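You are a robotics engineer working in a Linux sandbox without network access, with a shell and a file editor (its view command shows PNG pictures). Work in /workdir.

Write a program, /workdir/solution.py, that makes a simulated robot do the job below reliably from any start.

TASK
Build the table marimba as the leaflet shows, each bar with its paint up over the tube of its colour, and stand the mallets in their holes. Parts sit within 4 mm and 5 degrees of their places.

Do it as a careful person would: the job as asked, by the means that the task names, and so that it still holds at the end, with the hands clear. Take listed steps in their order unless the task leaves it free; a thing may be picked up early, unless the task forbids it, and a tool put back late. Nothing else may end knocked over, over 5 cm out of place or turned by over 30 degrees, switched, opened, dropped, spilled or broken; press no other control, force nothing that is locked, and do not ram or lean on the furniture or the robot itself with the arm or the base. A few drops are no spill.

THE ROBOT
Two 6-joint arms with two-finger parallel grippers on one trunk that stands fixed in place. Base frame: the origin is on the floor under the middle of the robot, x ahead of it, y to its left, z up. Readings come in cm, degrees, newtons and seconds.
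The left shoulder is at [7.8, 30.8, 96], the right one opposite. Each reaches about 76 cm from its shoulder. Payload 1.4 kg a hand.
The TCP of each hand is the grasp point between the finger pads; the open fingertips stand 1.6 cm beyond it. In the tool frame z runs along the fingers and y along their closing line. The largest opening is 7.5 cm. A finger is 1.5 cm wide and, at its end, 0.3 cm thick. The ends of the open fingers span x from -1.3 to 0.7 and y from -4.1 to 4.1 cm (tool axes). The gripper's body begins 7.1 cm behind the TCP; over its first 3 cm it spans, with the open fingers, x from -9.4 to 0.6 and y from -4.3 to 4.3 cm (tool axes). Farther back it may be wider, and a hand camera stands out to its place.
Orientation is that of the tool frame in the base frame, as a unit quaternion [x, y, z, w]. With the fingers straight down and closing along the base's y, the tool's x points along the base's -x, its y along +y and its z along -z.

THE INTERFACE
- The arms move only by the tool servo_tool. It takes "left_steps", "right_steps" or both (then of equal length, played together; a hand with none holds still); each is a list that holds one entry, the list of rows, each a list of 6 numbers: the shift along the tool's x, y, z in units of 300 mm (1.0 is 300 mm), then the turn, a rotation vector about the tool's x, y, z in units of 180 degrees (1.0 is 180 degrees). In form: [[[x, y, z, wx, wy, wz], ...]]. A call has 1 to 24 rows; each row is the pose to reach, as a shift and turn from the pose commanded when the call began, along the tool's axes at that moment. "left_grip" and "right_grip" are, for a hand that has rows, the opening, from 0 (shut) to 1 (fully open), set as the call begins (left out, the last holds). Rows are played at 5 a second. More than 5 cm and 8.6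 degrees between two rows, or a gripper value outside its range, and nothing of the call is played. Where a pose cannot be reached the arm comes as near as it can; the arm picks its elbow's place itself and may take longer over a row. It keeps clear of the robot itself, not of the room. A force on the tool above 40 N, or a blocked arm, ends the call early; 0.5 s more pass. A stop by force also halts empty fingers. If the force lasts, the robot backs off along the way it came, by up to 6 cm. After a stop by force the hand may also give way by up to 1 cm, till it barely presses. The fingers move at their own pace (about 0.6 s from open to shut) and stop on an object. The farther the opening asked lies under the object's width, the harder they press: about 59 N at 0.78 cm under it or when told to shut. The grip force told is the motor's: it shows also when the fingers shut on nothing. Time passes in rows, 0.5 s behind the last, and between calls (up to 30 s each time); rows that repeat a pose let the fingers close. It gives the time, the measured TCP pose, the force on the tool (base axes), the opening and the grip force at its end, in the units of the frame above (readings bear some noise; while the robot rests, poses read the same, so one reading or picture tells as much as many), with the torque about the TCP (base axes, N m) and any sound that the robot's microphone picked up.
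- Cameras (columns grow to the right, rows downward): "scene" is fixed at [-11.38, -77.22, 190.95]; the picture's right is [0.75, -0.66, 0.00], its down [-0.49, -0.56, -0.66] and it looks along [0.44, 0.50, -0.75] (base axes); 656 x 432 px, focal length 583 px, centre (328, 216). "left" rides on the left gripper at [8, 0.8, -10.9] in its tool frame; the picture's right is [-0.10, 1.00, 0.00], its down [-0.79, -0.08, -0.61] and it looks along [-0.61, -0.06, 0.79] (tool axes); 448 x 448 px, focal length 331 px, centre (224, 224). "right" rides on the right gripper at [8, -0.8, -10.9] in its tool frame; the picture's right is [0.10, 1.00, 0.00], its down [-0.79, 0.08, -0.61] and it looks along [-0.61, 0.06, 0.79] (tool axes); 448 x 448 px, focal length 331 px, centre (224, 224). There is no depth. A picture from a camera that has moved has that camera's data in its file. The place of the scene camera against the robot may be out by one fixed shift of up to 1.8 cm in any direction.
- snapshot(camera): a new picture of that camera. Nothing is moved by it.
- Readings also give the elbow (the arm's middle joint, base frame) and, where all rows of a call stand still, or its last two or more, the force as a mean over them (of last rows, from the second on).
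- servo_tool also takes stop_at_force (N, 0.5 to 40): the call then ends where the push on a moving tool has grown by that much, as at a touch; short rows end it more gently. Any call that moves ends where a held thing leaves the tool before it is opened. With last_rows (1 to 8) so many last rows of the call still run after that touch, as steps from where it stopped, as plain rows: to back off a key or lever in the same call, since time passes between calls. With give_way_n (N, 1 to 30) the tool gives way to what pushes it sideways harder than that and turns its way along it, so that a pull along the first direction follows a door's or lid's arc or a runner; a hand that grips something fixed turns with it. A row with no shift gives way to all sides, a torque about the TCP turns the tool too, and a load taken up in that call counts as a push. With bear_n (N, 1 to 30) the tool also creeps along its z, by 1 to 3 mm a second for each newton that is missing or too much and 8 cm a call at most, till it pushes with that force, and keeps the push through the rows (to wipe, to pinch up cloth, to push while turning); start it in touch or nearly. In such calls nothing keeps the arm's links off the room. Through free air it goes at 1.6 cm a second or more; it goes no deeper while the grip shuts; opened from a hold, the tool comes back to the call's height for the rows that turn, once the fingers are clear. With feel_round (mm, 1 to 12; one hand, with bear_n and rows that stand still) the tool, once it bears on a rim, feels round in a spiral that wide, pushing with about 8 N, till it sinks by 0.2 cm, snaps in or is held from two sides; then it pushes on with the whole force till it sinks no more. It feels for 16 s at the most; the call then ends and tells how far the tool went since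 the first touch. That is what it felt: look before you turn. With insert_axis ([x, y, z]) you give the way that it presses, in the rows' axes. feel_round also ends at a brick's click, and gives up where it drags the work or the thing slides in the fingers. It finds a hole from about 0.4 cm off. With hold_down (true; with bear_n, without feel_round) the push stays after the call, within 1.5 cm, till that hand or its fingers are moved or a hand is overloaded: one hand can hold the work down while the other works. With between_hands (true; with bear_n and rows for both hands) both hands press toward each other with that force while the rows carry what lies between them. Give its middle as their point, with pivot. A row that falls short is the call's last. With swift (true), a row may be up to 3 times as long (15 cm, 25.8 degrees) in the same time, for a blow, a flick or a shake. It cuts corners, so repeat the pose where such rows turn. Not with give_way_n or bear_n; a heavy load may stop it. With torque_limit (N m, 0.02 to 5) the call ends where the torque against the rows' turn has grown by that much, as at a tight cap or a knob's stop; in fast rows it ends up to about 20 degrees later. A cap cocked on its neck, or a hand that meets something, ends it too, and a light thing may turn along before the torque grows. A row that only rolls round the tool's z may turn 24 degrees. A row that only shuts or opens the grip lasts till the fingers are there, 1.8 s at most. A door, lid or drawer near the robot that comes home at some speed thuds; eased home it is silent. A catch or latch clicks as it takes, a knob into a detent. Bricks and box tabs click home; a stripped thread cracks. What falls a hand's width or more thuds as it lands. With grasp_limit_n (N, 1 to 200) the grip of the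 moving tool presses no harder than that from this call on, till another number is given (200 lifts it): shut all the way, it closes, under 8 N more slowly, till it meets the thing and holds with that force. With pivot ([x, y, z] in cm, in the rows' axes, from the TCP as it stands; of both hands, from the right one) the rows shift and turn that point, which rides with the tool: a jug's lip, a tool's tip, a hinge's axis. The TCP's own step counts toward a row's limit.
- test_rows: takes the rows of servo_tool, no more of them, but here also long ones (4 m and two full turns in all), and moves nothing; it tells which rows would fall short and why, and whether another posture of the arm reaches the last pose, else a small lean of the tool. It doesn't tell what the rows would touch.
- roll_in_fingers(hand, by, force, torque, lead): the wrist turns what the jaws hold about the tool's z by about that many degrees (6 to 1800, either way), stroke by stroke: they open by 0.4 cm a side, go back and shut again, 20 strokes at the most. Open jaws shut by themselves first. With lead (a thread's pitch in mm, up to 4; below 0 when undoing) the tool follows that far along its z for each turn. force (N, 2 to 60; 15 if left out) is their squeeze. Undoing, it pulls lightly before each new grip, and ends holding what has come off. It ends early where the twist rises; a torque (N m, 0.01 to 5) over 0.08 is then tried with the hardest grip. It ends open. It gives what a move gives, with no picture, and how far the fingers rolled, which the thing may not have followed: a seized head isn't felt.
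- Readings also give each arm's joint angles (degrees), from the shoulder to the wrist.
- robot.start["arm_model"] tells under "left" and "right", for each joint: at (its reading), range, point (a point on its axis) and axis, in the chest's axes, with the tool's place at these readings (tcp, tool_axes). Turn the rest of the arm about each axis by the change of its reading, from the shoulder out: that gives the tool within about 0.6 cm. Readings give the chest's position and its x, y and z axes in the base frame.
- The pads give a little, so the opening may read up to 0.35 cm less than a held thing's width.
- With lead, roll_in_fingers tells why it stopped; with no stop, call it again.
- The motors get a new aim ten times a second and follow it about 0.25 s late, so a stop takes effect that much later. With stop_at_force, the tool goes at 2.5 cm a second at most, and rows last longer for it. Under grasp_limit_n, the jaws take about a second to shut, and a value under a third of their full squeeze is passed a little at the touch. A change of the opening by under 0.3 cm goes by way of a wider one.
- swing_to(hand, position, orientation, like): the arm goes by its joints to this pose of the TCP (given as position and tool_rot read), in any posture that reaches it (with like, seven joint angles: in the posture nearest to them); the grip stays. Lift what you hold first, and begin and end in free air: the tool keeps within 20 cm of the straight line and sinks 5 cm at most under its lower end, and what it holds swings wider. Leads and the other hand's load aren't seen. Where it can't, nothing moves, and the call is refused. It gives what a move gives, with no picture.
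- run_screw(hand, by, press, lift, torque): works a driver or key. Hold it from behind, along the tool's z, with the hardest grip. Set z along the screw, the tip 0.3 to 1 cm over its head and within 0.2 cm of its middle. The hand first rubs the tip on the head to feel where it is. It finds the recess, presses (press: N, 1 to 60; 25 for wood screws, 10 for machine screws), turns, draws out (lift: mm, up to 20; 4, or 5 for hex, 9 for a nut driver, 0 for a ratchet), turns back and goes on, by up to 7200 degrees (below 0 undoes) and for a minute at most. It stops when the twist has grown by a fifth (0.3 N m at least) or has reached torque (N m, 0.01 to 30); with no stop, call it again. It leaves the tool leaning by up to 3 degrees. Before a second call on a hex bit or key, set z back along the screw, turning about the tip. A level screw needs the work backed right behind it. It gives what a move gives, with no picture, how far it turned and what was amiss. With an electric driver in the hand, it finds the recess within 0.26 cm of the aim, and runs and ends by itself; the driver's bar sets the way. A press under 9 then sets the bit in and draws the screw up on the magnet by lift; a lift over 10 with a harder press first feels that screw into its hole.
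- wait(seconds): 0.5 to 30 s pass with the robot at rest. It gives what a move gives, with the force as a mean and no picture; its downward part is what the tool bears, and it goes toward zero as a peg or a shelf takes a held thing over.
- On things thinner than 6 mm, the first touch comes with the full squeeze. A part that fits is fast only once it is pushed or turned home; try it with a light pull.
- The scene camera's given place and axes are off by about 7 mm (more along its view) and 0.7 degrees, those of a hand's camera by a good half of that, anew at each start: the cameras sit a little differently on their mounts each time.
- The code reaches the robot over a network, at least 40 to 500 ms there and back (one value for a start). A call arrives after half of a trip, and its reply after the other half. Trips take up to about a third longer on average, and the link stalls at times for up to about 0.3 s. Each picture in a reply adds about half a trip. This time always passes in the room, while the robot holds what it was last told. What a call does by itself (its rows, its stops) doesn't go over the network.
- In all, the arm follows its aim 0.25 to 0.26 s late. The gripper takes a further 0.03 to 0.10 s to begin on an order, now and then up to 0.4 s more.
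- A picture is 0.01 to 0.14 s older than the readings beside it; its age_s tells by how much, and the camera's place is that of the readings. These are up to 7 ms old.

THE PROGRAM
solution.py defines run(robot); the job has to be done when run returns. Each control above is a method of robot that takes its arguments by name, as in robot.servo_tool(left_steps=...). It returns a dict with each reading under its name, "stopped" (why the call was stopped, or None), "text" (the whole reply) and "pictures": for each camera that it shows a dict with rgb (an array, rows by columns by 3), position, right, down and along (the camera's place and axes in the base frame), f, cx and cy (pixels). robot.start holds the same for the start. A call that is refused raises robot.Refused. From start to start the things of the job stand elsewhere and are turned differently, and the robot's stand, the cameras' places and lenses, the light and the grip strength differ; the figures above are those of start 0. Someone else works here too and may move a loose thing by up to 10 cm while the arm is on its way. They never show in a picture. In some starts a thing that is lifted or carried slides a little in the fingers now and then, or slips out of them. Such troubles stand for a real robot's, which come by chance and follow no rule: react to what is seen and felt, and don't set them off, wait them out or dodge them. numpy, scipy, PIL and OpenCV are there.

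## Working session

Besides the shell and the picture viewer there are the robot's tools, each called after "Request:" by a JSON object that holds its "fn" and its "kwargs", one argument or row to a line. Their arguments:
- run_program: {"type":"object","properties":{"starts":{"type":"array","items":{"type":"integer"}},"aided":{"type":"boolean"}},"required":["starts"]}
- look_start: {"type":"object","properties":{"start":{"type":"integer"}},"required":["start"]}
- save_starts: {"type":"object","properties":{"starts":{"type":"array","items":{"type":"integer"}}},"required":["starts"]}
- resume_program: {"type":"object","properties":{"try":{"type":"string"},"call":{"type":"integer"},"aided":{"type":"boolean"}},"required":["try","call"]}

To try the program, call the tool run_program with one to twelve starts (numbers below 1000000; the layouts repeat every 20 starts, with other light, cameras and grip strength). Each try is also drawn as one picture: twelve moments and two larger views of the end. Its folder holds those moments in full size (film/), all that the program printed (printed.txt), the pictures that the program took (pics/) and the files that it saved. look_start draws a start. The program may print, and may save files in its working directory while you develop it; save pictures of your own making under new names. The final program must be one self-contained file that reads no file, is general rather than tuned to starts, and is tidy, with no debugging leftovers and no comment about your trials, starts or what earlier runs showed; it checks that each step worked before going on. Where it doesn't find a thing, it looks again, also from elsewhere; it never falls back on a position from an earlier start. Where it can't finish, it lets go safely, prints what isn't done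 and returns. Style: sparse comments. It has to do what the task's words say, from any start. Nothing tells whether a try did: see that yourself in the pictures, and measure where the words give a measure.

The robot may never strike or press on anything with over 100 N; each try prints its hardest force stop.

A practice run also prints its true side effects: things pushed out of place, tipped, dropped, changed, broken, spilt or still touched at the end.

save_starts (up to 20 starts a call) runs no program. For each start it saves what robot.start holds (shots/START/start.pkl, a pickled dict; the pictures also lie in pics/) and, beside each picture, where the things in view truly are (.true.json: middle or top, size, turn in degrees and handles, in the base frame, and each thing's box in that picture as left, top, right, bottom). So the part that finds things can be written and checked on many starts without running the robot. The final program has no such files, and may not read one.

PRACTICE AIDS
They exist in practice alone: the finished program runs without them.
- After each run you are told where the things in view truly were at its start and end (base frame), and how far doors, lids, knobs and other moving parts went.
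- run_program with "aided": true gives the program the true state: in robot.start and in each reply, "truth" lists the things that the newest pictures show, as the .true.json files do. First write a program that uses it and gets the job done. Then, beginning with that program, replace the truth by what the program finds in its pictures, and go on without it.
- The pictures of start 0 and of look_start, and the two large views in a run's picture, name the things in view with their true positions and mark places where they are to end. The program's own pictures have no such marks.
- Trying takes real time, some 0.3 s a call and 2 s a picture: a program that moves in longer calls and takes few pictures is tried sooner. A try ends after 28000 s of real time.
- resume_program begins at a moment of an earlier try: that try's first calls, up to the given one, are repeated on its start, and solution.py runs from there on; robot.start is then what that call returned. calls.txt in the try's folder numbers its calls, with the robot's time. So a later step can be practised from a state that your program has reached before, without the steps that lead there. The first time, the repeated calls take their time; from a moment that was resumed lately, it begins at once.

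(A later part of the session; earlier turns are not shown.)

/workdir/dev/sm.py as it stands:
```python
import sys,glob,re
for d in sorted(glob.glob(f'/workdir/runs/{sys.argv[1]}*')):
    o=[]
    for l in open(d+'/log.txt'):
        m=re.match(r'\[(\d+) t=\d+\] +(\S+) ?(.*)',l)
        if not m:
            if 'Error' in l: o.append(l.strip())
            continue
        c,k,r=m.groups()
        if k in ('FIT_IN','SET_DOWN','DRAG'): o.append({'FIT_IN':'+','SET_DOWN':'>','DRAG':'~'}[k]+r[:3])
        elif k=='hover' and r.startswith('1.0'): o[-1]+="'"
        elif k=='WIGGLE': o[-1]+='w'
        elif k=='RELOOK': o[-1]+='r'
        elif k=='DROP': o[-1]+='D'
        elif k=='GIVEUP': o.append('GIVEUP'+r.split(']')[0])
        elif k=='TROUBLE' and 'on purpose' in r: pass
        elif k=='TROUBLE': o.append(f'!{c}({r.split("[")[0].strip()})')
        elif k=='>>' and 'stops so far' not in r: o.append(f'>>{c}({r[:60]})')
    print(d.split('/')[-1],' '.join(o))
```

Request:
{"fn": "run_program", "kwargs": {
  "starts": [120,121,122,123,124,125,126,127,129,130,135,133]
}}

```text
start 120: the program ran to its end; ended at 1253 s after 763 calls; force stops 0; side effects: none; picture: runs/028_start120/film.png
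truly, at the start (base frame, cm): marimba frame middle [63.3, -0.7, 80.5], turned -99.0 degrees; pin rail middle [44.7, -1.2, 76.2], turned -94.0 degrees; marimba mallet middle [38.4, 13.9, 76.6], turned -3.0 degrees; pin rail middle [49.2, -1.0, 76.2], turned -90.0 degrees; marimba mallet middle [37.8, -10.4, 76.6], turned -5.0 degrees; red-rimmed bamboo tube middle [45.0, 32.7, 78.2], turned -89.0 degrees; red-tipped marimba bar middle [64.4, 35.8, 74.9], turned 2.0 degrees; orange-rimmed bamboo tube middle [44.0, 25.2, 77.8], turned -90.0 degrees; orange-tipped marimba bar middle [72.7, -38.0, 74.9], turned 9.0 degrees; yellow-rimmed bamboo tube middle [44.0, -38.4, 77.4], turned -90.0 degrees; yellow-tipped marimba bar middle [50.6, 35.3, 74.9], turned 1.0 degrees; green-rimmed bamboo tube middle [42.5, 48.1, 77.2], turned -69.0 degrees; green-tipped marimba bar middle [72.1, 34.0, 74.9], turned -10.0 degrees; teal-rimmed bamboo tube middle [38.6, -26.9, 76.9], turned -80.0 degrees; teal-tipped marimba bar middle [50.4, -34.3, 74.9], turned 3.0 degrees; blue-rimmed bamboo tube middle [39.2, 30.8, 76.6], turned -90.0 degrees
truly, at the end (base frame, cm): marimba frame middle [62.2, -0.3, 80.5], turned -96.0 degrees; pin rail middle [66.7, -0.8, 87.4], turned -99.0 degrees; marimba mallet middle [64.5, 19.6, 90.9], turned 176.0 degrees; pin rail middle [57.8, 0.2, 87.4], turned -94.0 degrees; marimba mallet middle [60.0, -20.2, 90.9], turned 29.0 degrees; red-rimmed bamboo tube middle [64.0, 15.0, 81.3], turned -136.0 degrees; red-tipped marimba bar middle [63.9, 15.1, 88.0], turned -96.0 degrees; orange-rimmed bamboo tube middle [63.4, 10.6, 81.7], turned -103.0 degrees; orange-tipped marimba bar middle [63.3, 10.7, 88.0], turned -96.0 degrees; yellow-rimmed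 bamboo tube middle [63.0, 6.2, 82.1], turned -43.0 degrees; yellow-tipped marimba bar middle [62.9, 6.3, 88.0], turned -97.0 degrees; green-tipped marimba bar middle [62.4, 2.0, 88.0], turned 84.0 degrees; teal-tipped marimba bar middle [62.0, -2.5, 88.0], turned 84.0 degrees; blue-tipped marimba bar middle [61.6, -6.8, 88.0], turned 84.0 degrees; purple-tipped marimba bar middle [60.9, -11.3, 88.0], turned -96.0 degrees; white-rimmed bamboo tube middle [60.6, -15.6, 83.2], turned -67.0 degrees
The marimba is built.

start 121: the program ran to its end; ended at 1415 s after 740 calls; force stops 0; side effects: none; picture: runs/028_start121/film.png
truly, at the start (base frame, cm): marimba frame middle [63.2, -1.2, 80.5], turned -84.0 degrees; pin rail middle [44.9, -0.9, 76.2], turned -93.0 degrees; marimba mallet middle [39.0, 10.3, 76.6], turned 0.0 degrees; pin rail middle [49.4, -3.6, 76.2], turned -91.0 degrees; marimba mallet middle [37.5, -11.9, 76.6], turned 4.0 degrees; red-rimmed bamboo tube middle [44.0, 36.4, 78.2], turned -90.0 degrees; red-tipped marimba bar middle [63.1, 33.6, 74.9], turned 1.0 degrees; orange-rimmed bamboo tube middle [43.3, 24.9, 77.8], turned -71.0 degrees; orange-tipped marimba bar middle [74.9, -36.2, 74.9], turned 16.0 degrees; yellow-rimmed bamboo tube middle [44.0, -38.4, 77.4], turned -90.0 degrees; yellow-tipped marimba bar middle [50.8, 34.8, 74.9], turned -6.0 degrees; green-rimmed bamboo tube middle [49.7, 50.6, 77.2], turned -109.0 degrees; green-tipped marimba bar middle [68.9, 33.6, 74.9], turned -2.0 degrees; teal-rimmed bamboo tube middle [43.1, -26.6, 76.9], turned -72.0 degrees; teal-tipped marimba bar middle [49.5, -39.2, 74.9], turned -1.0 degrees; blue-rimmed bamboo tube middle [36.8, 30.0, 76.6], turned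 -96.0 degrees
truly, at the end (base frame, cm): marimba frame middle [63.2, -1.2, 80.5], turned -84.0 degrees; pin rail middle [67.6, -0.8, 87.4], turned -87.0 degrees; marimba mallet middle [61.3, 18.7, 90.9], turned 172.0 degrees; pin rail middle [58.7, -1.7, 87.4], turned -82.0 degrees; marimba mallet middle [65.1, -21.1, 90.9], turned 27.0 degrees; red-rimmed bamboo tube middle [61.6, 14.1, 81.3], turned -121.0 degrees; red-tipped marimba bar middle [61.6, 14.2, 88.0], turned 96.0 degrees; orange-rimmed bamboo tube middle [62.1, 9.7, 81.7], turned -109.0 degrees; orange-tipped marimba bar middle [62.0, 9.7, 88.0], turned -84.0 degrees; yellow-rimmed bamboo tube middle [62.6, 5.3, 82.1], turned -28.0 degrees; yellow-tipped marimba bar middle [62.5, 5.2, 88.0], turned -84.0 degrees; green-tipped marimba bar middle [62.9, 0.9, 88.0], turned -85.0 degrees; teal-tipped marimba bar middle [63.3, -3.5, 88.0], turned 96.0 degrees; blue-tipped marimba bar middle [63.7, -7.7, 88.0], turned 96.0 degrees; purple-tipped marimba bar middle [64.3, -12.2, 88.0], turned 96.0 degrees; white-rimmed bamboo tube middle [64.7, -16.6, 83.2], turned -56.0 degrees
The marimba is built.

start 122: the program ran to its end; ended at 1281 s after 747 calls; force stops 0; side effects: none; picture: runs/028_start122/film.png
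truly, at the start (base frame, cm): marimba frame middle [62.3, 1.1, 80.5], turned -86.0 degrees; pin rail middle [45.0, -1.8, 76.2], turned -88.0 degrees; marimba mallet middle [38.2, 11.9, 76.6], turned 7.0 degrees; pin rail middle [50.2, -2.2, 76.2], turned -89.0 degrees; marimba mallet middle [36.5, -15.0, 76.6], turned -1.0 degrees; red-rimmed bamboo tube middle [44.0, 36.4, 78.2], turned -90.0 degrees; red-tipped marimba bar middle [64.2, 35.1, 74.9], turned 7.0 degrees; orange-tipped marimba bar middle [70.4, -40.9, 74.9], turned 2.0 degrees; yellow-rimmed bamboo tube middle [44.0, -38.4, 77.4], turned -90.0 degrees; yellow-tipped marimba bar middle [50.3, 37.8, 74.9], turned -3.0 degrees; green-rimmed bamboo tube middle [44.2, 42.4, 77.2], turned -90.0 degrees; green-tipped marimba bar middle [74.9, 34.7, 74.9], turned -16.0 degrees; teal-rimmed bamboo tube middle [45.3, -27.6, 76.9], turned -89.0 degrees; teal-tipped marimba bar middle [50.9, -33.5, 74.9], turned -2.0 degrees; blue-rimmed bamboo tube middle [41.5, 30.7, 76.6], turned -92.0 degrees; blue-tipped marimba bar middle [64.2, -34.1, 74.9], turned -2.0 degrees
truly, at the end (base frame, cm): marimba frame middle [62.2, 1.1, 80.5], turned -86.0 degrees; pin rail middle [66.7, 1.5, 87.4], turned -89.0 degrees; marimba mallet middle [60.7, 21.2, 90.9], turned -179.0 degrees; pin rail middle [57.8, 0.8, 87.4], turned -83.0 degrees; marimba mallet middle [63.7, -18.9, 90.9], turned 37.0 degrees; red-rimmed bamboo tube middle [61.0, 16.5, 81.3], turned -120.0 degrees; red-tipped marimba bar middle [60.9, 16.5, 88.0], turned 95.0 degrees; orange-rimmed bamboo tube middle [61.4, 12.1, 81.7], turned -125.0 degrees; orange-tipped marimba bar middle [61.5, 12.1, 88.0], turned -86.0 degrees; yellow-tipped marimba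 bar middle [61.7, 7.7, 88.0], turned -87.0 degrees; green-tipped marimba bar middle [62.0, 3.4, 88.0], turned 94.0 degrees; teal-tipped marimba bar middle [62.3, -1.0, 88.0], turned 94.0 degrees; blue-tipped marimba bar middle [62.6, -5.6, 88.0], turned 94.0 degrees; purple-tipped marimba bar middle [63.1, -10.0, 88.0], turned 94.0 degrees; white-tipped marimba bar middle [63.5, -14.3, 88.0], turned -86.0 degrees; mallet rest middle [36.5, -15.1, 75.5], turned -92.0 degrees
The marimba is built.

start 123: the program ran to its end; ended at 1666 s after 803 calls; force stops 0; side effects: none; picture: runs/028_start123/film.png
truly, at the start (base frame, cm): marimba frame middle [62.8, 0.8, 80.5], turned -100.0 degrees; pin rail middle [44.2, -2.0, 76.2], turned -93.0 degrees; marimba mallet middle [38.2, 10.2, 76.6], turned -6.0 degrees; pin rail middle [49.2, -1.0, 76.2], turned -90.0 degrees; marimba mallet middle [38.7, -13.1, 76.6], turned -3.0 degrees; red-rimmed bamboo tube middle [45.4, 35.5, 78.2], turned -83.0 degrees; red-tipped marimba bar middle [62.8, 35.0, 74.9], turned 0.0 degrees; orange-rimmed bamboo tube middle [42.1, 24.3, 77.8], turned -85.0 degrees; orange-tipped marimba bar middle [74.7, -37.9, 74.9], turned 22.0 degrees; yellow-rimmed bamboo tube middle [41.0, -38.4, 77.4], turned -94.0 degrees; yellow-tipped marimba bar middle [51.8, 37.2, 74.9], turned 2.0 degrees; green-rimmed bamboo tube middle [45.0, 45.9, 77.2], turned -73.0 degrees; green-tipped marimba bar middle [74.3, 32.3, 74.9], turned -34.0 degrees; teal-rimmed bamboo tube middle [42.7, -27.3, 76.9], turned -88.0 degrees; teal-tipped marimba bar middle [49.8, -40.4, 74.9], turned 0.0 degrees; blue-rimmed bamboo tube middle [37.9, 34.2, 76.6], turned -104.0 degrees
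truly, at the end (base frame, cm): marimba frame middle [62.8, 0.8, 80.5], turned -100.0 degrees; pin rail middle [67.2, 0.0, 87.4], turned -103.0 degrees; marimba mallet middle [65.9, 20.3, 90.9], turned 173.0 degrees; pin rail middle [58.3, 1.5, 87.4], turned -97.0 degrees; marimba mallet middle [59.4, -19.0, 90.9], turned 25.0 degrees; red-tipped marimba bar middle [65.4, 16.1, 88.0], turned 80.0 degrees; orange-rimmed bamboo tube middle [64.6, 11.7, 81.7], turned -91.0 degrees; orange-tipped marimba bar middle [64.7, 11.7, 88.0], turned 81.0 degrees; yellow-rimmed bamboo tube middle [63.9, 7.3, 82.1], turned -48.0 degrees; yellow-tipped marimba bar middle [64.0, 7.3, 88.0], turned -101.0 degrees; green-rimmed bamboo tube middle [63.1, 3.0, 82.3], turned -122.0 degrees; green-tipped marimba bar middle [63.0, 2.9, 88.0], turned -99.0 degrees; teal-tipped marimba bar middle [62.5, -1.3, 88.0], turned 80.0 degrees; blue-tipped marimba bar middle [61.6, -5.6, 88.0], turned -100.0 degrees; purple-tipped marimba bar middle [61.0, -10.2, 88.0], turned 80.0 degrees; white-rimmed bamboo tube middle [60.1, -14.4, 83.2], turned -65.0 degrees
The marimba is built.

start 124: the program ran to its end; ended at 1468 s after 757 calls; force stops 0; side effects: none; picture: runs/028_start124/film.png
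truly, at the start (base frame, cm): marimba frame middle [65.0, 4.2, 80.5], turned -81.0 degrees; pin rail middle [43.4, 4.8, 76.2], turned -91.0 degrees; marimba mallet middle [37.5, 14.7, 76.6], turned 8.0 degrees; pin rail middle [49.5, 1.4, 76.2], turned -92.0 degrees; marimba mallet middle [36.9, -6.6, 76.6], turned -4.0 degrees; red-rimmed bamboo tube middle [45.0, 40.0, 78.2], turned -83.0 degrees; red-tipped marimba bar middle [63.5, 39.2, 74.9], turned 4.0 degrees; orange-rimmed bamboo tube middle [37.2, 28.7, 77.8], turned -102.0 degrees; orange-tipped marimba bar middle [72.4, -33.4, 74.9], turned -14.0 degrees; yellow-rimmed bamboo tube middle [44.0, -33.4, 77.4], turned -90.0 degrees; yellow-tipped marimba bar middle [51.3, 41.0, 74.9], turned 2.0 degrees; green-rimmed bamboo tube middle [37.3, 49.1, 77.2], turned -88.0 degrees; green-tipped marimba bar middle [75.4, 40.9, 74.9], turned -4.0 degrees; teal-rimmed bamboo tube middle [41.9, -21.5, 76.9], turned -86.0 degrees; teal-tipped marimba bar middle [50.4, -31.4, 74.9], turned 4.0 degrees; blue-rimmed bamboo tube middle [49.3, 27.6, 76.6], turned -123.0 degrees
truly, at the end (base frame, cm): marimba frame middle [63.5, 3.5, 80.5], turned -85.0 degrees; pin rail middle [68.0, 3.9, 87.4], turned -88.0 degrees; marimba mallet middle [65.2, -16.5, 90.9], turned -78.0 degrees; pin rail middle [59.1, 3.1, 87.4], turned -82.0 degrees; marimba mallet middle [61.6, 23.7, 90.9], turned -41.0 degrees; red-rimmed bamboo tube middle [62.3, 18.9, 81.3], turned -148.0 degrees; red-tipped marimba bar middle [62.3, 18.9, 88.0], turned -86.0 degrees; orange-rimmed bamboo tube middle [62.6, 14.5, 81.7], turned -110.0 degrees; orange-tipped marimba bar middle [62.5, 14.4, 88.0], turned 95.0 degrees; yellow-tipped marimba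 bar middle [63.0, 10.1, 88.0], turned -84.0 degrees; green-tipped marimba bar middle [63.5, 5.7, 88.0], turned -86.0 degrees; teal-tipped marimba bar middle [63.6, 1.3, 88.0], turned 95.0 degrees; blue-tipped marimba bar middle [64.2, -2.9, 88.0], turned 95.0 degrees; purple-tipped marimba bar middle [64.4, -7.4, 88.0], turned 95.0 degrees; white-tipped marimba bar middle [64.9, -11.9, 88.0], turned -85.0 degrees; mallet rest middle [37.4, 14.8, 75.5], turned -83.0 degrees
The marimba is built.

start 125: the program ran to its end; ended at 1429 s after 830 calls; force stops 0; side effects: none; picture: runs/028_start125/film.png
truly, at the start (base frame, cm): marimba frame middle [63.2, 6.4, 80.5], turned -94.0 degrees; pin rail middle [44.7, 10.2, 76.2], turned -93.0 degrees; marimba mallet middle [37.6, 19.0, 76.6], turned 5.0 degrees; pin rail middle [50.9, 8.6, 76.2], turned -90.0 degrees; marimba mallet middle [36.2, -3.9, 76.6], turned 0.0 degrees; red-rimmed bamboo tube middle [44.0, 46.4, 78.2], turned -90.0 degrees; red-tipped marimba bar middle [64.2, 44.0, 74.9], turned 4.0 degrees; orange-rimmed bamboo tube middle [45.0, 36.5, 77.8], turned -90.0 degrees; orange-tipped marimba bar middle [72.0, -29.6, 74.9], turned -2.0 degrees; yellow-rimmed bamboo tube middle [45.1, -31.1, 77.4], turned -73.0 degrees; yellow-tipped marimba bar middle [51.3, 41.4, 74.9], turned -1.0 degrees; green-rimmed bamboo tube middle [45.5, 54.2, 77.2], turned -95.0 degrees; green-tipped marimba bar middle [73.3, 48.2, 74.9], turned 10.0 degrees; teal-rimmed bamboo tube middle [47.2, -16.9, 76.9], turned -63.0 degrees; teal-tipped marimba bar middle [51.0, -30.1, 74.9], turned 0.0 degrees; blue-rimmed bamboo tube middle [38.4, 33.2, 76.6], turned -109.0 degrees
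truly, at the end (base frame, cm): marimba frame middle [63.2, 6.4, 80.5], turned -94.0 degrees; pin rail middle [67.6, 6.1, 87.4], turned -97.0 degrees; marimba mallet middle [64.5, 26.3, 90.9], turned 179.0 degrees; pin rail middle [58.7, 6.7, 87.4], turned -91.0 degrees; marimba mallet middle [61.7, -13.4, 90.9], turned 102.0 degrees; red-tipped marimba bar middle [64.1, 21.8, 88.0], turned -94.0 degrees; orange-rimmed bamboo tube middle [63.9, 17.4, 81.7], turned -157.0 degrees; orange-tipped marimba bar middle [63.9, 17.3, 88.0], turned -93.0 degrees; yellow-rimmed bamboo tube middle [63.6, 13.0, 82.1], turned -62.0 degrees; yellow-tipped marimba bar middle [63.7, 12.9, 88.0], turned -95.0 degrees; green-tipped marimba bar middle [63.4, 8.7, 88.0], turned -94.0 degrees; teal-rimmed bamboo tube middle [63.1, 4.2, 82.6], turned -35.0 degrees; teal-tipped marimba bar middle [63.0, 4.1, 88.0], turned -94.0 degrees; blue-tipped marimba bar middle [62.7, -0.3, 88.0], turned -94.0 degrees; purple-tipped marimba bar middle [62.4, -4.7, 88.0], turned -94.0 degrees; white-rimmed bamboo tube middle [62.2, -9.0, 83.2], turned -92.0 degrees
The marimba is built.

start 126: the program ran to its end; ended at 1221 s after 741 calls; force stops 0; side effects: none; picture: runs/028_start126/film.png
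truly, at the start (base frame, cm): marimba frame middle [61.5, -2.1, 80.5], turned -87.0 degrees; pin rail middle [43.1, -0.7, 76.2], turned -90.0 degrees; marimba mallet middle [38.6, 11.7, 76.6], turned -2.0 degrees; pin rail middle [49.1, 1.2, 76.2], turned -91.0 degrees; marimba mallet middle [37.8, -13.7, 76.6], turned 7.0 degrees; red-rimmed bamboo tube middle [44.0, 36.4, 78.2], turned -90.0 degrees; red-tipped marimba bar middle [63.3, 34.8, 74.9], turned 2.0 degrees; orange-rimmed bamboo tube middle [42.0, 25.3, 77.8], turned -90.0 degrees; orange-tipped marimba bar middle [71.5, -35.8, 74.9], turned 2.0 degrees; yellow-rimmed bamboo tube middle [44.0, -38.4, 77.4], turned -90.0 degrees; yellow-tipped marimba bar middle [51.0, 36.2, 74.9], turned -4.0 degrees; green-rimmed bamboo tube middle [42.3, 45.4, 77.2], turned -71.0 degrees; green-tipped marimba bar middle [69.4, 32.1, 74.9], turned 0.0 degrees; teal-rimmed bamboo tube middle [44.0, -27.2, 76.9], turned -90.0 degrees; teal-tipped marimba bar middle [50.7, -35.2, 74.9], turned 8.0 degrees; blue-rimmed bamboo tube middle [43.0, 30.8, 76.6], turned -87.0 degrees
truly, at the end (base frame, cm): marimba frame middle [61.5, -2.1, 80.5], turned -87.0 degrees; pin rail middle [66.0, -1.9, 87.4], turned -90.0 degrees; marimba mallet middle [60.5, 17.8, 90.9], turned 178.0 degrees; pin rail middle [57.0, -2.4, 87.4], turned -84.0 degrees; marimba mallet middle [62.6, -22.1, 90.9], turned 29.0 degrees; red-rimmed bamboo tube middle [60.7, 13.3, 81.3], turned -116.0 degrees; red-tipped marimba bar middle [60.7, 13.2, 88.0], turned 93.0 degrees; orange-rimmed bamboo tube middle [61.0, 8.9, 81.7], turned -145.0 degrees; orange-tipped marimba bar middle [60.9, 8.8, 88.0], turned 93.0 degrees; yellow-tipped marimba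 bar middle [61.1, 4.5, 88.0], turned -88.0 degrees; green-tipped marimba bar middle [61.3, 0.2, 88.0], turned 93.0 degrees; teal-tipped marimba bar middle [61.6, -4.4, 88.0], turned 93.0 degrees; blue-tipped marimba bar middle [62.0, -8.8, 88.0], turned 93.0 degrees; purple-tipped marimba bar middle [62.2, -13.2, 88.0], turned 93.0 degrees; white-rimmed bamboo tube middle [62.3, -17.5, 83.2], turned -74.0 degrees; white-tipped marimba bar middle [62.2, -17.6, 88.0], turned -86.0 degrees
The marimba is built.

start 127: the program ran to its end; ended at 1060 s after 566 calls; force stops 0; side effects: none; picture: runs/028_start127/film.png
truly, at the start (base frame, cm): marimba frame middle [64.0, -0.5, 80.5], turned -98.0 degrees; pin rail middle [46.0, -0.6, 76.2], turned -90.0 degrees; marimba mallet middle [38.9, 8.6, 76.6], turned -4.0 degrees; pin rail middle [49.8, -0.9, 76.2], turned -92.0 degrees; marimba mallet middle [40.3, -13.9, 76.6], turned 5.0 degrees; red-rimmed bamboo tube middle [44.0, 36.4, 78.2], turned -90.0 degrees; red-tipped marimba bar middle [64.7, 37.5, 74.9], turned 1.0 degrees; orange-rimmed bamboo tube middle [44.4, 24.4, 77.8], turned -94.0 degrees; orange-tipped marimba bar middle [70.2, -40.3, 74.9], turned 4.0 degrees; yellow-rimmed bamboo tube middle [44.0, -38.4, 77.4], turned -90.0 degrees; yellow-tipped marimba bar middle [50.0, 34.0, 74.9], turned 2.0 degrees; green-rimmed bamboo tube middle [38.1, 44.4, 77.2], turned -113.0 degrees; green-tipped marimba bar middle [78.0, 36.3, 74.9], turned -13.0 degrees; teal-rimmed bamboo tube middle [44.0, -27.2, 76.9], turned -90.0 degrees; teal-tipped marimba bar middle [51.1, -32.7, 74.9], turned -8.0 degrees; blue-rimmed bamboo tube middle [39.7, 30.1, 76.6], turned -91.0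 degrees
truly, at the end (base frame, cm): marimba frame middle [63.1, -0.2, 80.5], turned -95.0 degrees; pin rail middle [67.5, -0.5, 87.4], turned -98.0 degrees; marimba mallet middle [38.9, 8.6, 76.6], turned -4.0 degrees; pin rail middle [58.6, 0.2, 87.4], turned -92.0 degrees; marimba mallet middle [40.3, -13.9, 76.6], turned 5.0 degrees; red-rimmed bamboo tube middle [64.4, 15.2, 81.3], turned -141.0 degrees; red-tipped marimba bar middle [64.4, 15.1, 88.0], turned -95.0 degrees; orange-rimmed bamboo tube middle [64.0, 10.8, 81.7], turned -99.0 degrees; orange-tipped marimba bar middle [69.7, -36.9, 74.9], turned 76.0 degrees; yellow-rimmed bamboo tube middle [63.6, 6.4, 82.1], turned -42.0 degrees; yellow-tipped marimba bar middle [63.5, 6.6, 88.0], turned -95.0 degrees; green-rimmed bamboo tube middle [63.2, 2.0, 82.3], turned -164.0 degrees; green-tipped marimba bar middle [63.1, 2.2, 88.0], turned -95.0 degrees; teal-rimmed bamboo tube middle [62.9, -2.3, 82.6], turned -62.0 degrees; teal-tipped marimba bar middle [51.1, -32.7, 74.9], turned -8.0 degrees; blue-rimmed bamboo tube middle [62.5, -6.7, 82.9], turned -108.0 degrees
Stopped: no way to mount the orange bar
Not in place: orange bar, teal bar, blue bar, purple bar, white bar, mallet, mallet

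start 129: the program ran to its end; ended at 1403 s after 821 calls; force stops 0; side effects: none; picture: runs/028_start129/film.png
truly, at the start (base frame, cm): marimba frame middle [63.4, 0.3, 80.5], turned -93.0 degrees; pin rail middle [44.4, -0.5, 76.2], turned -88.0 degrees; marimba mallet middle [38.1, 16.0, 76.6], turned 4.0 degrees; pin rail middle [51.2, -2.5, 76.2], turned -91.0 degrees; marimba mallet middle [37.2, -17.6, 76.6], turned 0.0 degrees; red-rimmed bamboo tube middle [44.8, 40.2, 78.2], turned -94.0 degrees; red-tipped marimba bar middle [63.1, 37.0, 74.9], turned -1.0 degrees; orange-rimmed bamboo tube middle [44.2, 24.8, 77.8], turned -100.0 degrees; orange-tipped marimba bar middle [77.5, -32.2, 74.9], turned 27.0 degrees; yellow-rimmed bamboo tube middle [44.1, -38.3, 77.4], turned -93.0 degrees; yellow-tipped marimba bar middle [51.3, 35.9, 74.9], turned 5.0 degrees; green-rimmed bamboo tube middle [43.2, 48.7, 77.2], turned -76.0 degrees; green-tipped marimba bar middle [71.1, 33.2, 74.9], turned -2.0 degrees; teal-rimmed bamboo tube middle [45.7, -27.1, 76.9], turned -93.0 degrees; teal-tipped marimba bar middle [50.2, -38.9, 74.9], turned -1.0 degrees; blue-rimmed bamboo tube middle [37.7, 32.1, 76.6], turned -69.0 degrees
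truly, at the end (base frame, cm): marimba frame middle [63.4, 0.3, 80.5], turned -93.0 degrees; pin rail middle [67.8, 0.0, 87.4], turned -96.0 degrees; marimba mallet middle [64.3, 20.3, 90.9], turned -177.0 degrees; pin rail middle [58.8, 0.6, 87.4], turned -91.0 degrees; marimba mallet middle [62.1, -19.7, 90.9], turned 21.0 degrees; red-rimmed bamboo tube middle [64.3, 15.7, 81.3], turned -121.0 degrees; red-tipped marimba bar middle [64.2, 15.8, 88.0], turned -94.0 degrees; orange-rimmed bamboo tube middle [64.0, 11.3, 81.7], turned -150.0 degrees; orange-tipped marimba bar middle [63.9, 11.4, 88.0], turned -94.0 degrees; yellow-rimmed bamboo tube middle [63.7, 6.9, 82.1], turned -44.0 degrees; yellow-tipped marimba bar middle [63.7, 6.9, 88.0], turned -93.0 degrees; green-tipped marimba bar middle [63.4, 2.6, 88.0], turned 86.0 degrees; teal-tipped marimba bar middle [63.2, -1.9, 88.0], turned 87.0 degrees; blue-tipped marimba bar middle [63.0, -6.2, 88.0], turned 86.0 degrees; purple-tipped marimba bar middle [62.6, -10.7, 88.0], turned -93.0 degrees; white-rimmed bamboo tube middle [62.4, -15.1, 83.2], turned -99.0 degrees
The marimba is built.

start 130: the program ran to its end; ended at 1461 s after 827 calls; force stops 0; side effects: none; picture: runs/028_start130/film.png
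truly, at the start (base frame, cm): marimba frame middle [62.2, 8.4, 80.5], turned -98.0 degrees; pin rail middle [44.1, 9.9, 76.2], turned -91.0 degrees; marimba mallet middle [38.7, 20.7, 76.6], turned 5.0 degrees; pin rail middle [48.8, 9.5, 76.2], turned -89.0 degrees; marimba mallet middle [37.2, -7.0, 76.6], turned -5.0 degrees; red-rimmed bamboo tube middle [44.0, 46.4, 78.2], turned -90.0 degrees; red-tipped marimba bar middle [63.9, 45.7, 74.9], turned -5.0 degrees; orange-rimmed bamboo tube middle [45.0, 35.7, 77.8], turned -94.0 degrees; orange-tipped marimba bar middle [72.7, -28.1, 74.9], turned -5.0 degrees; yellow-rimmed bamboo tube middle [44.0, -28.4, 77.4], turned -90.0 degrees; yellow-tipped marimba bar middle [51.1, 47.5, 74.9], turned 4.0 degrees; green-rimmed bamboo tube middle [38.0, 48.1, 77.2], turned -81.0 degrees; green-tipped marimba bar middle [74.2, 47.9, 74.9], turned 7.0 degrees; teal-rimmed bamboo tube middle [44.2, -15.5, 76.9], turned -96.0 degrees; teal-tipped marimba bar middle [50.1, -26.9, 74.9], turned -3.0 degrees; blue-rimmed bamboo tube middle [37.8, 37.4, 76.6], turned -102.0 degrees
truly, at the end (base frame, cm): marimba frame middle [62.2, 8.4, 80.5], turned -98.0 degrees; pin rail middle [66.7, 7.8, 87.4], turned -100.0 degrees; marimba mallet middle [64.9, 28.2, 90.9], turned 176.0 degrees; pin rail middle [57.8, 8.9, 87.4], turned -95.0 degrees; marimba mallet middle [59.6, -11.5, 90.9], turned 40.0 degrees; red-rimmed bamboo tube middle [64.2, 23.6, 81.3], turned -121.0 degrees; red-tipped marimba bar middle [64.4, 23.7, 88.0], turned -97.0 degrees; orange-rimmed bamboo tube middle [63.7, 19.3, 81.7], turned -155.0 degrees; orange-tipped marimba bar middle [63.7, 19.3, 88.0], turned 83.0 degrees; yellow-rimmed bamboo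 tube middle [63.1, 14.9, 82.1], turned -19.0 degrees; yellow-tipped marimba bar middle [63.0, 14.8, 88.0], turned -98.0 degrees; green-rimmed bamboo tube middle [62.5, 10.5, 82.3], turned -137.0 degrees; green-tipped marimba bar middle [62.6, 10.7, 88.0], turned -97.0 degrees; teal-rimmed bamboo tube middle [61.9, 6.1, 82.6], turned -98.0 degrees; teal-tipped marimba bar middle [61.9, 6.1, 88.0], turned 83.0 degrees; blue-tipped marimba bar middle [61.5, 1.9, 88.0], turned -99.0 degrees
The marimba is built.

start 135: the program ran to its end; ended at 1863 s after 867 calls; force stops 0; side effects: none; picture: runs/028_start135/film.png
truly, at the start (base frame, cm): marimba frame middle [66.4, 0.2, 80.5], turned -85.0 degrees; pin rail middle [44.4, -0.8, 76.2], turned -86.0 degrees; marimba mallet middle [38.0, 12.4, 76.6], turned 0.0 degrees; pin rail middle [52.3, -3.6, 76.2], turned -92.0 degrees; marimba mallet middle [38.4, -17.7, 76.6], turned -1.0 degrees; red-rimmed bamboo tube middle [44.0, 36.4, 78.2], turned -90.0 degrees; red-tipped marimba bar middle [64.0, 34.7, 74.9], turned -6.0 degrees; orange-rimmed bamboo tube middle [44.0, 25.2, 77.8], turned -90.0 degrees; orange-tipped marimba bar middle [73.9, -33.3, 74.9], turned -27.0 degrees; yellow-rimmed bamboo tube middle [43.9, -38.2, 77.4], turned -90.0 degrees; yellow-tipped marimba bar middle [50.4, 33.8, 74.9], turned 6.0 degrees; green-rimmed bamboo tube middle [47.9, 48.1, 77.2], turned -117.0 degrees; green-tipped marimba bar middle [72.7, 32.8, 74.9], turned 2.0 degrees; teal-rimmed bamboo tube middle [45.4, -26.6, 76.9], turned -92.0 degrees; teal-tipped marimba bar middle [50.8, -39.6, 74.9], turned 6.0 degrees; blue-rimmed bamboo tube middle [37.6, 29.4, 76.6], turned -94.0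 degrees
truly, at the end (base frame, cm): marimba frame middle [66.4, 0.2, 80.5], turned -85.0 degrees; pin rail middle [70.8, 0.6, 87.4], turned -88.0 degrees; marimba mallet middle [64.6, 20.1, 90.9], turned 180.0 degrees; pin rail middle [61.9, -0.1, 87.4], turned -82.0 degrees; marimba mallet middle [68.3, -19.7, 90.9], turned 29.0 degrees; red-rimmed bamboo tube middle [65.0, 15.5, 81.3], turned -108.0 degrees; red-tipped marimba bar middle [65.0, 15.6, 88.0], turned -85.0 degrees; orange-rimmed bamboo tube middle [65.4, 11.2, 81.7], turned -126.0 degrees; orange-tipped marimba bar middle [65.4, 11.1, 88.0], turned -85.0 degrees; yellow-tipped marimba bar middle [65.7, 6.7, 88.0], turned 94.0 degrees; green-tipped marimba bar middle [66.2, 2.5, 88.0], turned -85.0 degrees; teal-tipped marimba bar middle [66.4, -1.9, 88.0], turned 95.0 degrees; blue-tipped marimba bar middle [67.1, -6.2, 88.0], turned 95.0 degrees; purple-tipped marimba bar middle [67.4, -10.6, 88.0], turned 95.0 degrees; white-rimmed bamboo tube middle [67.8, -15.1, 83.2], turned -65.0 degrees; white-tipped marimba bar middle [67.8, -15.2, 88.0], turned 95.0 degrees
The marimba is built.

start 133: the program ran to its end; ended at 1464 s after 869 calls; force stops 0; side effects: none; picture: runs/028_start133/film.png
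truly, at the start (base frame, cm): marimba frame middle [65.1, -1.1, 80.5], turned -73.0 degrees; pin rail middle [44.9, -1.2, 76.2], turned -89.0 degrees; marimba mallet middle [38.5, 16.8, 76.6], turned 1.0 degrees; pin rail middle [49.2, -1.0, 76.2], turned -90.0 degrees; marimba mallet middle [37.9, -13.5, 76.6], turned 2.0 degrees; red-rimmed bamboo tube middle [45.2, 39.6, 78.2], turned -91.0 degrees; red-tipped marimba bar middle [63.6, 34.8, 74.9], turned 2.0 degrees; orange-rimmed bamboo tube middle [44.7, 26.9, 77.8], turned -87.0 degrees; orange-tipped marimba bar middle [70.5, -35.1, 74.9], turned -4.0 degrees; yellow-rimmed bamboo tube middle [44.0, -38.4, 77.4], turned -90.0 degrees; yellow-tipped marimba bar middle [51.2, 35.0, 74.9], turned -1.0 degrees; green-rimmed bamboo tube middle [40.3, 47.4, 77.2], turned -81.0 degrees; green-tipped marimba bar middle [78.8, 32.1, 74.9], turned 12.0 degrees; teal-rimmed bamboo tube middle [39.7, -26.5, 76.9], turned -88.0 degrees; teal-tipped marimba bar middle [50.5, -38.9, 74.9], turned -1.0 degrees; blue-rimmed bamboo tube middle [44.8, 33.0, 76.6], turned -114.0 degrees
truly, at the end (base frame, cm): marimba frame middle [63.8, -1.7, 80.5], turned -76.0 degrees; pin rail middle [68.2, -0.7, 87.4], turned -79.0 degrees; marimba mallet middle [59.2, 17.6, 90.9], turned 179.0 degrees; pin rail middle [59.5, -2.8, 87.4], turned -74.0 degrees; marimba mallet middle [68.5, -21.2, 90.9], turned 38.0 degrees; red-rimmed bamboo tube middle [60.2, 13.2, 81.3], turned -123.0 degrees; red-tipped marimba bar middle [60.2, 13.2, 88.0], turned -76.0 degrees; orange-tipped marimba bar middle [61.1, 8.9, 88.0], turned -76.0 degrees; yellow-tipped marimba bar middle [62.2, 4.7, 88.0], turned 102.0 degrees; green-tipped marimba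 bar middle [63.2, 0.4, 88.0], turned 104.0 degrees; teal-tipped marimba bar middle [64.2, -3.8, 88.0], turned 104.0 degrees; blue-tipped marimba bar middle [65.3, -8.3, 88.0], turned -77.0 degrees; purple-tipped marimba bar middle [66.4, -12.5, 88.0], turned 104.0 degrees; white-rimmed bamboo tube middle [67.5, -16.7, 83.2], turned -116.0 degrees; white-tipped marimba bar middle [67.4, -16.7, 88.0], turned 104.0 degrees; mallet rest middle [38.1, 16.9, 75.5], turned -90.0 degrees
The marimba is built.
```

```bash
cd /workdir/dev; python sm.py 028 | cut -c1-900; cat lg.sh
```

```text
028_start120 +ora' +gre' +red' +yel'w +whi' +pur' +tea !182(the teal tube has moved) +tea' +blu' +rai'w +rai'w +yel' >pur ~red +red' >whi ~blu >blu ~ora >ora +ora' ~gre +gre' +whi'w' +blu' +tea' >pur +pur' +mal'w >mal +malr'w
028_start121 +red' +ora' +gre' +yel'w +whi' +pur' +blu' +tea' +rai' +rai' +yel' >pur ~red +red' ~gre +gre'w' >tea >whi ~blu >blu ~ora >ora +ora' +whi' +blu' +tea' +pur' +mal'w'w'w +mal'
028_start122 +red' +gre' +ora' +yel'w +pur' +whi' +tea'w +blu' +rai'w'w +rai' +yel'w >pur ~red +red' >whi ~blu ~blu >blu ~ora >ora +ora' ~gre +gre' +whi' +blu' +pur' +tea'w'w +mal' >mal +mal'
028_start123 +ora'w +gre' +red' +yel' +whi' +pur'w +tea' +blu'w +rai'w +rai' +yel' >pur ~red ~red +red'w >whi ~blu >blu ~ora >ora +ora'w' ~gre +gre' +whi' +blu' +tea' >pur +pur' +malr'rrr !723(the mallet is not in sight) +malr' +mal'w
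028_start124 +ora' +gre' +red'w +yel' +whi' +tea' +pur' +blu' +rai' +rai' +yel'w >pur ~red +redr' >whi ~blu >blu ~ora >ora +ora' ~gre +gre' +whi' +blu' +tea' >pur +pur' +mal'w +mal'
028_start125 +red >>56(stopped in row 14 (left hand): the held thing left the tool;) !56(an arm was stopped on its way) >red +red' +gre' +ora' >yel +yel'w +whi' +blu'w +pur' +tea' +rai' +rai' +yel' >pur ~red ~red ~red +red' >whi ~blu >blu ~ora >ora +ora' ~gre +gre' +whi' +blu' +pur' >tea +tea' +mal' >mal +mal'
028_start126 +red' +ora'w +gre'w +yel'w +whi' +pur' +tea' +blu' +rai'w +rai' +yel' >pur ~red ~red +red' ~gre ~gre +gre' >whi ~blu >blu !488(the blue bar is not in sight) ~ora >ora +ora' +whi' +blu !583(the blue bar is not in sight) +blu' +tea !621(the teal bar has moved) +tea' +pur'w' +mal' +mal'
028_start127 +ora' +gre' +red' +yel'w +whi' +pur' +tea'w +blu'w +rai'w +rai'w +yel' >pur ~red +red' >whi ~blu >blu ~ora ~ora ~gre ~gre ~gre +gre' !528(no way to mount the orange bar) !533(no way to mount the orange bar) !537(no way to mount the orange bar) !541(no way to mount the orange bar) !545(no way to mount the orange bar) !549(no way to mount the orange bar) !553(no way to mount the orange bar) !557(no way to mount the orange bar) !561(no way to mount the orange bar) !565(no way to mount the orange bar)
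028_start129 +red'w +gre !47(the green tube has moved) +gre' +ora' +yel' +whi' +pur'w +tea' +blu' +rai' +rai'w +yel' >pur ~red +red >>376(stopped in row 5 (left hand): the held thing left the tool; ) !376(an arm was stopped on its way) +red' ~gre +gre' >whi ~blu >blu ~ora >tea >blu ~ora >ora +ora'w' +whi' +blu' >tea +tea' >pur +pur' +mal' +mal'
028_start130 +gre !21(the green tube has moved) +gre' +red'w +ora' +yel' +whi'w' +blu' +pur'w +tea' +rai'w +rai'w +yel' >pur ~red +red' ~gre +gre' >whi ~blu >blu ~ora >ora +ora' +whi' +purr' >blu +blu' >tea +tea' +mal'w >mal +mal >>752(the right forearm leant on something, up to 8 N) >>754(the right forearm leant on something, up to 10 N) >>755(the right forearm leant on something, up to 12 N) >>756(the right forearm leant on something, up to 12 N) >>757(the right forearm leant on something, up to 11 N) !757(the mallet is not between the fingers) +mal >>772(the right forearm leant on something, up to 4 N) >>773(the right forearm leant on something, up to 5 N) >>774(the right forearm leant on something, up to 4 N)'w'w'w'
028_start133 +red' +ora' +gre'w +yel'w +whi' +tea'w +pur' >blu +blu' +rai'w +rai' >yel +yel' >pur ~red +red' >whi ~blu >blu ~ora >ora +ora' ~gre ~gre ~gre >gre +gre' +pur' +whi' +tea !724(the teal bar is not in sight) +tea'w'w' +blu'w +mal' +mal'w
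028_start135 +red'w +ora' +gre' +yel' +whi' +blu' +pur' +tea' +rai'w +rai' >yel +yel' >pur ~red +red' ~gre !424(the green bar has moved) ~blu >whi ~blu >blu ~ora ~ora >ora +ora' ~gre ~gre ~gre ~gre ~gre ~gre ~gre ~gre +gre' +whi' +blu' +tea' >pur +purr' +malr'w +mal'w'
#!/bin/bash
# lg.sh PREFIX [pattern]
for d in /workdir/runs/$1*; do echo == $(basename $d); grep -E "${2:-FIT_IN|SET_DOWN|DRAG|SEARCH|DRAW|TROUBLE|>>|Error|WIGG}" $d/log.txt | sed 's/np.float64//g; s/array//g; s/  */ /g' | cut -c1-${3:-150}; done
```

```bash
cd /workdir/runs/028_start127; grep -n "DRAG\|TROUBLE\|SEARCH\|LOCATE\|CHECKPOINT\|SET_DOWN\|FIT_IN" log.txt | tail -60 | cut -c1-220
```

```text
448:[340 t=574] CHECKPOINT 340 advance
449:[340 t=574] SET_DOWN purple bar at [58.39 30.92 74.12] yaw 79 left score 0.32 tilt 5 hold [-5.    0.    1.84] goal [44.   24.   74.12] yaw -15
467:[361 t=616] CHECKPOINT 361 advance
468:[361 t=616] DRAG red bar at [65.03 37.82 74.12] yaw 91 score 0.28 n 5 push -1.3 tilt 33 q [  2.  74.  26.  48.  -8. -12.] -> [61.19 38.93] -124
477:[369 t=640] SEARCH red bar
480:[371 t=642] CHECKPOINT 371 advance
481:[371 t=642] FIT_IN red bar at [61.17 38.65 74.14] left score 0.94 tilt 40 hold [-1.25  0.    1.78] goal [64.77 15.41 87.16] yaw -5
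514:[399 t=686] CHECKPOINT 399 advance
515:[399 t=686] SET_DOWN white bar at [ 58.02 -35.23  74.14] yaw 93 right score 0.46 tilt 0 hold [0.  0.  1.8] goal [ 46.   -24.    74.14] yaw 60
534:[419 t=727] CHECKPOINT 419 advance
535:[419 t=727] DRAG blue bar at [ 64.35 -35.84  74.13] yaw 91 score 0.30 n 5 push -1.3 tilt 33 q [  2.  73.  27.  50. -15. -24.] -> [ 61.35 -36.84] 126
544:[428 t=756] SEARCH blue bar
547:[430 t=759] CHECKPOINT 430 advance
548:[430 t=759] SET_DOWN blue bar at [ 60.9  -36.48  74.14] yaw 121 right score 0.73 tilt 30 hold [0.   0.   1.86] goal [48.    2.   74.14] yaw -135
566:[450 t=801] CHECKPOINT 450 advance
567:[450 t=801] DRAG orange bar at [ 70.54 -40.19  74.11] yaw 95 score 0.23 n 5 push -1.3 tilt 45 q [ 1. 77. 27. 32. -6. 23.] -> [ 66.99 -41.63] 130
576:[459 t=825] SEARCH orange bar
579:[461 t=828] CHECKPOINT 461 advance
580:[461 t=828] DRAG orange bar at [ 66.88 -41.38  74.16] yaw 123 score 0.03 n 7 push -1.3 tilt 45 q [-19.  64.  61.  11.  -9. -99.] -> [ 69.76 -36.83] -7
589:[469 t=849] SEARCH orange bar
592:[471 t=854] CHECKPOINT 471 advance
593:[471 t=854] DRAG green bar at [78.33 36.62 74.11] yaw 77 score 0.03 n 4 push -1.3 tilt 53 q [ -1.  87.  20.  21. -11. -98.] -> [76.47 37.4 ] -123
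603:[481 t=882] SEARCH green bar
606:[483 t=887] CHECKPOINT 483 advance
607:[483 t=887] DRAG green bar at [76.39 37.18 74.15] yaw 63 score 0.06 n 4 push -1.3 tilt 49 q [ -1.  78.  30.  24. -10. -69.] -> [74.77 38.4 ] -137
616:[491 t=907] SEARCH green bar
619:[493 t=911] CHECKPOINT 493 advance
620:[493 t=911] DRAG green bar at [74.55 38.12 74.15] yaw 48 score 0.06 n 4 push -1.3 tilt 37 q [ -0.  78.  23.  43.  -8. -70.] -> [73.3  39.71] -152
629:[501 t=931] SEARCH green bar
632:[503 t=935] CHECKPOINT 503 advance
633:[503 t=935] FIT_IN green bar at [73.32 39.49 74.15] left score 0.37 tilt 45 hold [-3.75  0.    1.72] goal [63.62  2.24 87.15] yaw -5
661:[528 t=974] CHECKPOINT 528 advance
662:[528 t=974] TROUBLE no way to mount the orange bar
665:[530 t=980] SEARCH orange bar
669:[533 t=990] CHECKPOINT 533 advance
670:[533 t=990] TROUBLE no way to mount the orange bar
673:[535 t=996] SEARCH orange bar
676:[537 t=998] CHECKPOINT 537 advance
677:[537 t=998] TROUBLE no way to mount the orange bar
680:[539 t=1004] SEARCH orange bar
683:[541 t=1006] CHECKPOINT 541 advance
684:[541 t=1006] TROUBLE no way to mount the orange bar
687:[543 t=1012] SEARCH orange bar
690:[545 t=1014] CHECKPOINT 545 advance
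691:[545 t=1014] TROUBLE no way to mount the orange bar
694:[547 t=1020] SEARCH orange bar
697:[549 t=1022] CHECKPOINT 549 advance
698:[549 t=1022] TROUBLE no way to mount the orange bar
701:[551 t=1028] SEARCH orange bar
704:[553 t=1030] CHECKPOINT 553 advance
705:[553 t=1030] TROUBLE no way to mount the orange bar
708:[555 t=1036] SEARCH orange bar
711:[557 t=1038] CHECKPOINT 557 advance
712:[557 t=1038] TROUBLE no way to mount the orange bar
715:[559 t=1044] SEARCH orange bar
718:[561 t=1045] CHECKPOINT 561 advance
719:[561 t=1045] TROUBLE no way to mount the orange bar
722:[563 t=1051] SEARCH orange bar
725:[565 t=1053] CHECKPOINT 565 advance
726:[565 t=1053] TROUBLE no way to mount the orange bar
```

```bash
cd /workdir/dev; cat q0.py; cat top.py; cat fake.py
```

```text
import sys,pickle,time,glob
exec(open('/workdir/dev/m.py').read()); exec(open('/workdir/dev/hooks.py').read()); DEV['offline']=True
def say(*a): print(*a)
class R: pass
_r=R(); _r.start=pickle.load(open('/workdir/shots/0/start.pkl','rb'))
def ck(run,n):
    w=Builder(_r); set_state(w,pickle.load(open(f'/workdir/runs/{run}/ck/{n}.pkl','rb'))); return w
exec(open('/workdir/dev/q0.py').read())
def top(w,extra=()):
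    im=np.full((560,880,3),255,np.uint8); P=lambda p:np.c_[440-p[:,1]*8,560-(p[:,0]-25)*8].astype(np.int32)
    for t in w.known():
        for k in range(len(t.shape.skin)//8 if t.kind in('frame',) else 1):
            pts=t.shape.skin if t.kind!='frame' else None
        if t.kind=='frame':
            e=place(t.world(),t.shape.edges[:,0])
            for p in P(e): cv2.circle(im,p.tolist(),0,(0,0,0),-1)
        else:
            cv2.polylines(im,[cv2.convexHull(P(place(t.world(),t.shape.skin)))],True,(200,0,0),1); cv2.putText(im,t.name[:3],P(t.world()[None,:3,3])[0].tolist(),0,.4,(0,0,200))
    for x in range(30,95,10): cv2.putText(im,str(x),(2,int(560-(x-25)*8)),0,.4,(0,120,0))
    for pts in extra: cv2.polylines(im,[P(pts)],False,(0,160,0),1)
    return im
if __name__=='__main__':
    cv2.imwrite('/workdir/tmp/a.png',np.vstack([top(ck(sys.argv[1],n)) for n in sys.argv[2:]]))
"""fake.py K..: the job's logic on a kinematic stand-in"""
exec(open('/workdir/dev/off.py').read().split("if __name__=='__main__':\n    print")[0])
LOG=[]
def say(*a):
    s=' '.join(map(str,a))
    if s.split()[0] in ('FIT_IN','SET_DOWN','DRAG','TROUBLE','RECOVER'): LOG.append(s)
def checkpoint(*a): pass
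Joints.PLAY=0
class Fake(Builder):
    def follow(self,paths,grips=None,push=None):
        for a,p in paths.items(): a.joints.q=p[-1].copy()
        if grips: self.grip(grips,False)
    def grip(self,grips,still=True):
        for a,g in grips.items(): a.opening=self.width-.1 if g==0 and still and self.load else g
    def look(self,arm,wanted=()):
        for t in wanted: t.found=True
        for t in self.known(): t.match=1
        return self.known()
    def expect_frame(self,seen): pass
    def look_over(self): pass
    def lower(self,arms,seat,heights,pace,press=0,offsets=(0,0)): Builder.lower(self,arms,seat,heights-.3*bool(press),pace,0,offsets)
    def drag(self,bar,s):
        if s.push[2]<-3: s=s._replace(passes=s.passes[:2])
        Builder.drag(self,bar,s)
def filled(k,seed=0):
    w=world_of(k,Fake); rng=np.random.default_rng(k+seed); fx,fy=w.frame.T[:2,3]
    for i,ref,dx in ((4,None,-12.5),(2,None,-12.5),(7,4,6.6),(5,4,13.2),(6,2,6.6),(0,2,13.2)):
        if not w.bars[i].found:
            x,y=(fx+dx,fy+35*(1 if i==2 else -1)) if ref is None else w.bars[ref].T[:2,3]+[dx,rng.uniform(-3,3)]
            w.bars[i].set_on(w.table,shift(x,y)@turn(Z,90+rng.uniform(-5,5)),0,0)
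    for t in w.tubes:
        if not t.found: t.set_on(w.frame,seat_of('tube',t.number).pose,0,0)
    w.region=ConvexHull(np.concatenate([place(t.world(),t.shape.skin)[:,:2] for t in w.known()]+[[[fx-27,fy-50],[fx-27,fy+50]]])).equations
    return w
if __name__=='__main__':
    for k in [int(x) for x in sys.argv[1:] if x[0]!='-']:
        w=filled(k); LOG.clear(); t0=time.time(); end='ok'
        try:
            w.draw_in()
            if '-a' not in sys.argv:
                for t in w.tubes+w.rails: t.set_on(w.frame,seat_of(t.kind,t.number).pose,0,0)
            w.work(); end=[t.name for s in w.steps() for _,t in w.open_seats(s)] or 'ok'
        except Exception as e: end=repr(e)
        if '-v' in sys.argv: print('\n'.join(' '.join(l.split())[:190] for l in LOG[:45]))
        short=lambda l:{'FIT_IN':'+','SET_DOWN':'>','DRAG':'~','TROUBLE':'!','RECOVER':'R'}[l.split()[0]]+(l.split()+[''])[1][:3]+(l.split('score ')[1][1:3] if 'score' in l and l[0]!='D' else '')
        print(k,f'{time.time()-t0:.0f}s',end,' '.join(map(short,LOG[:45])),flush=True)
```

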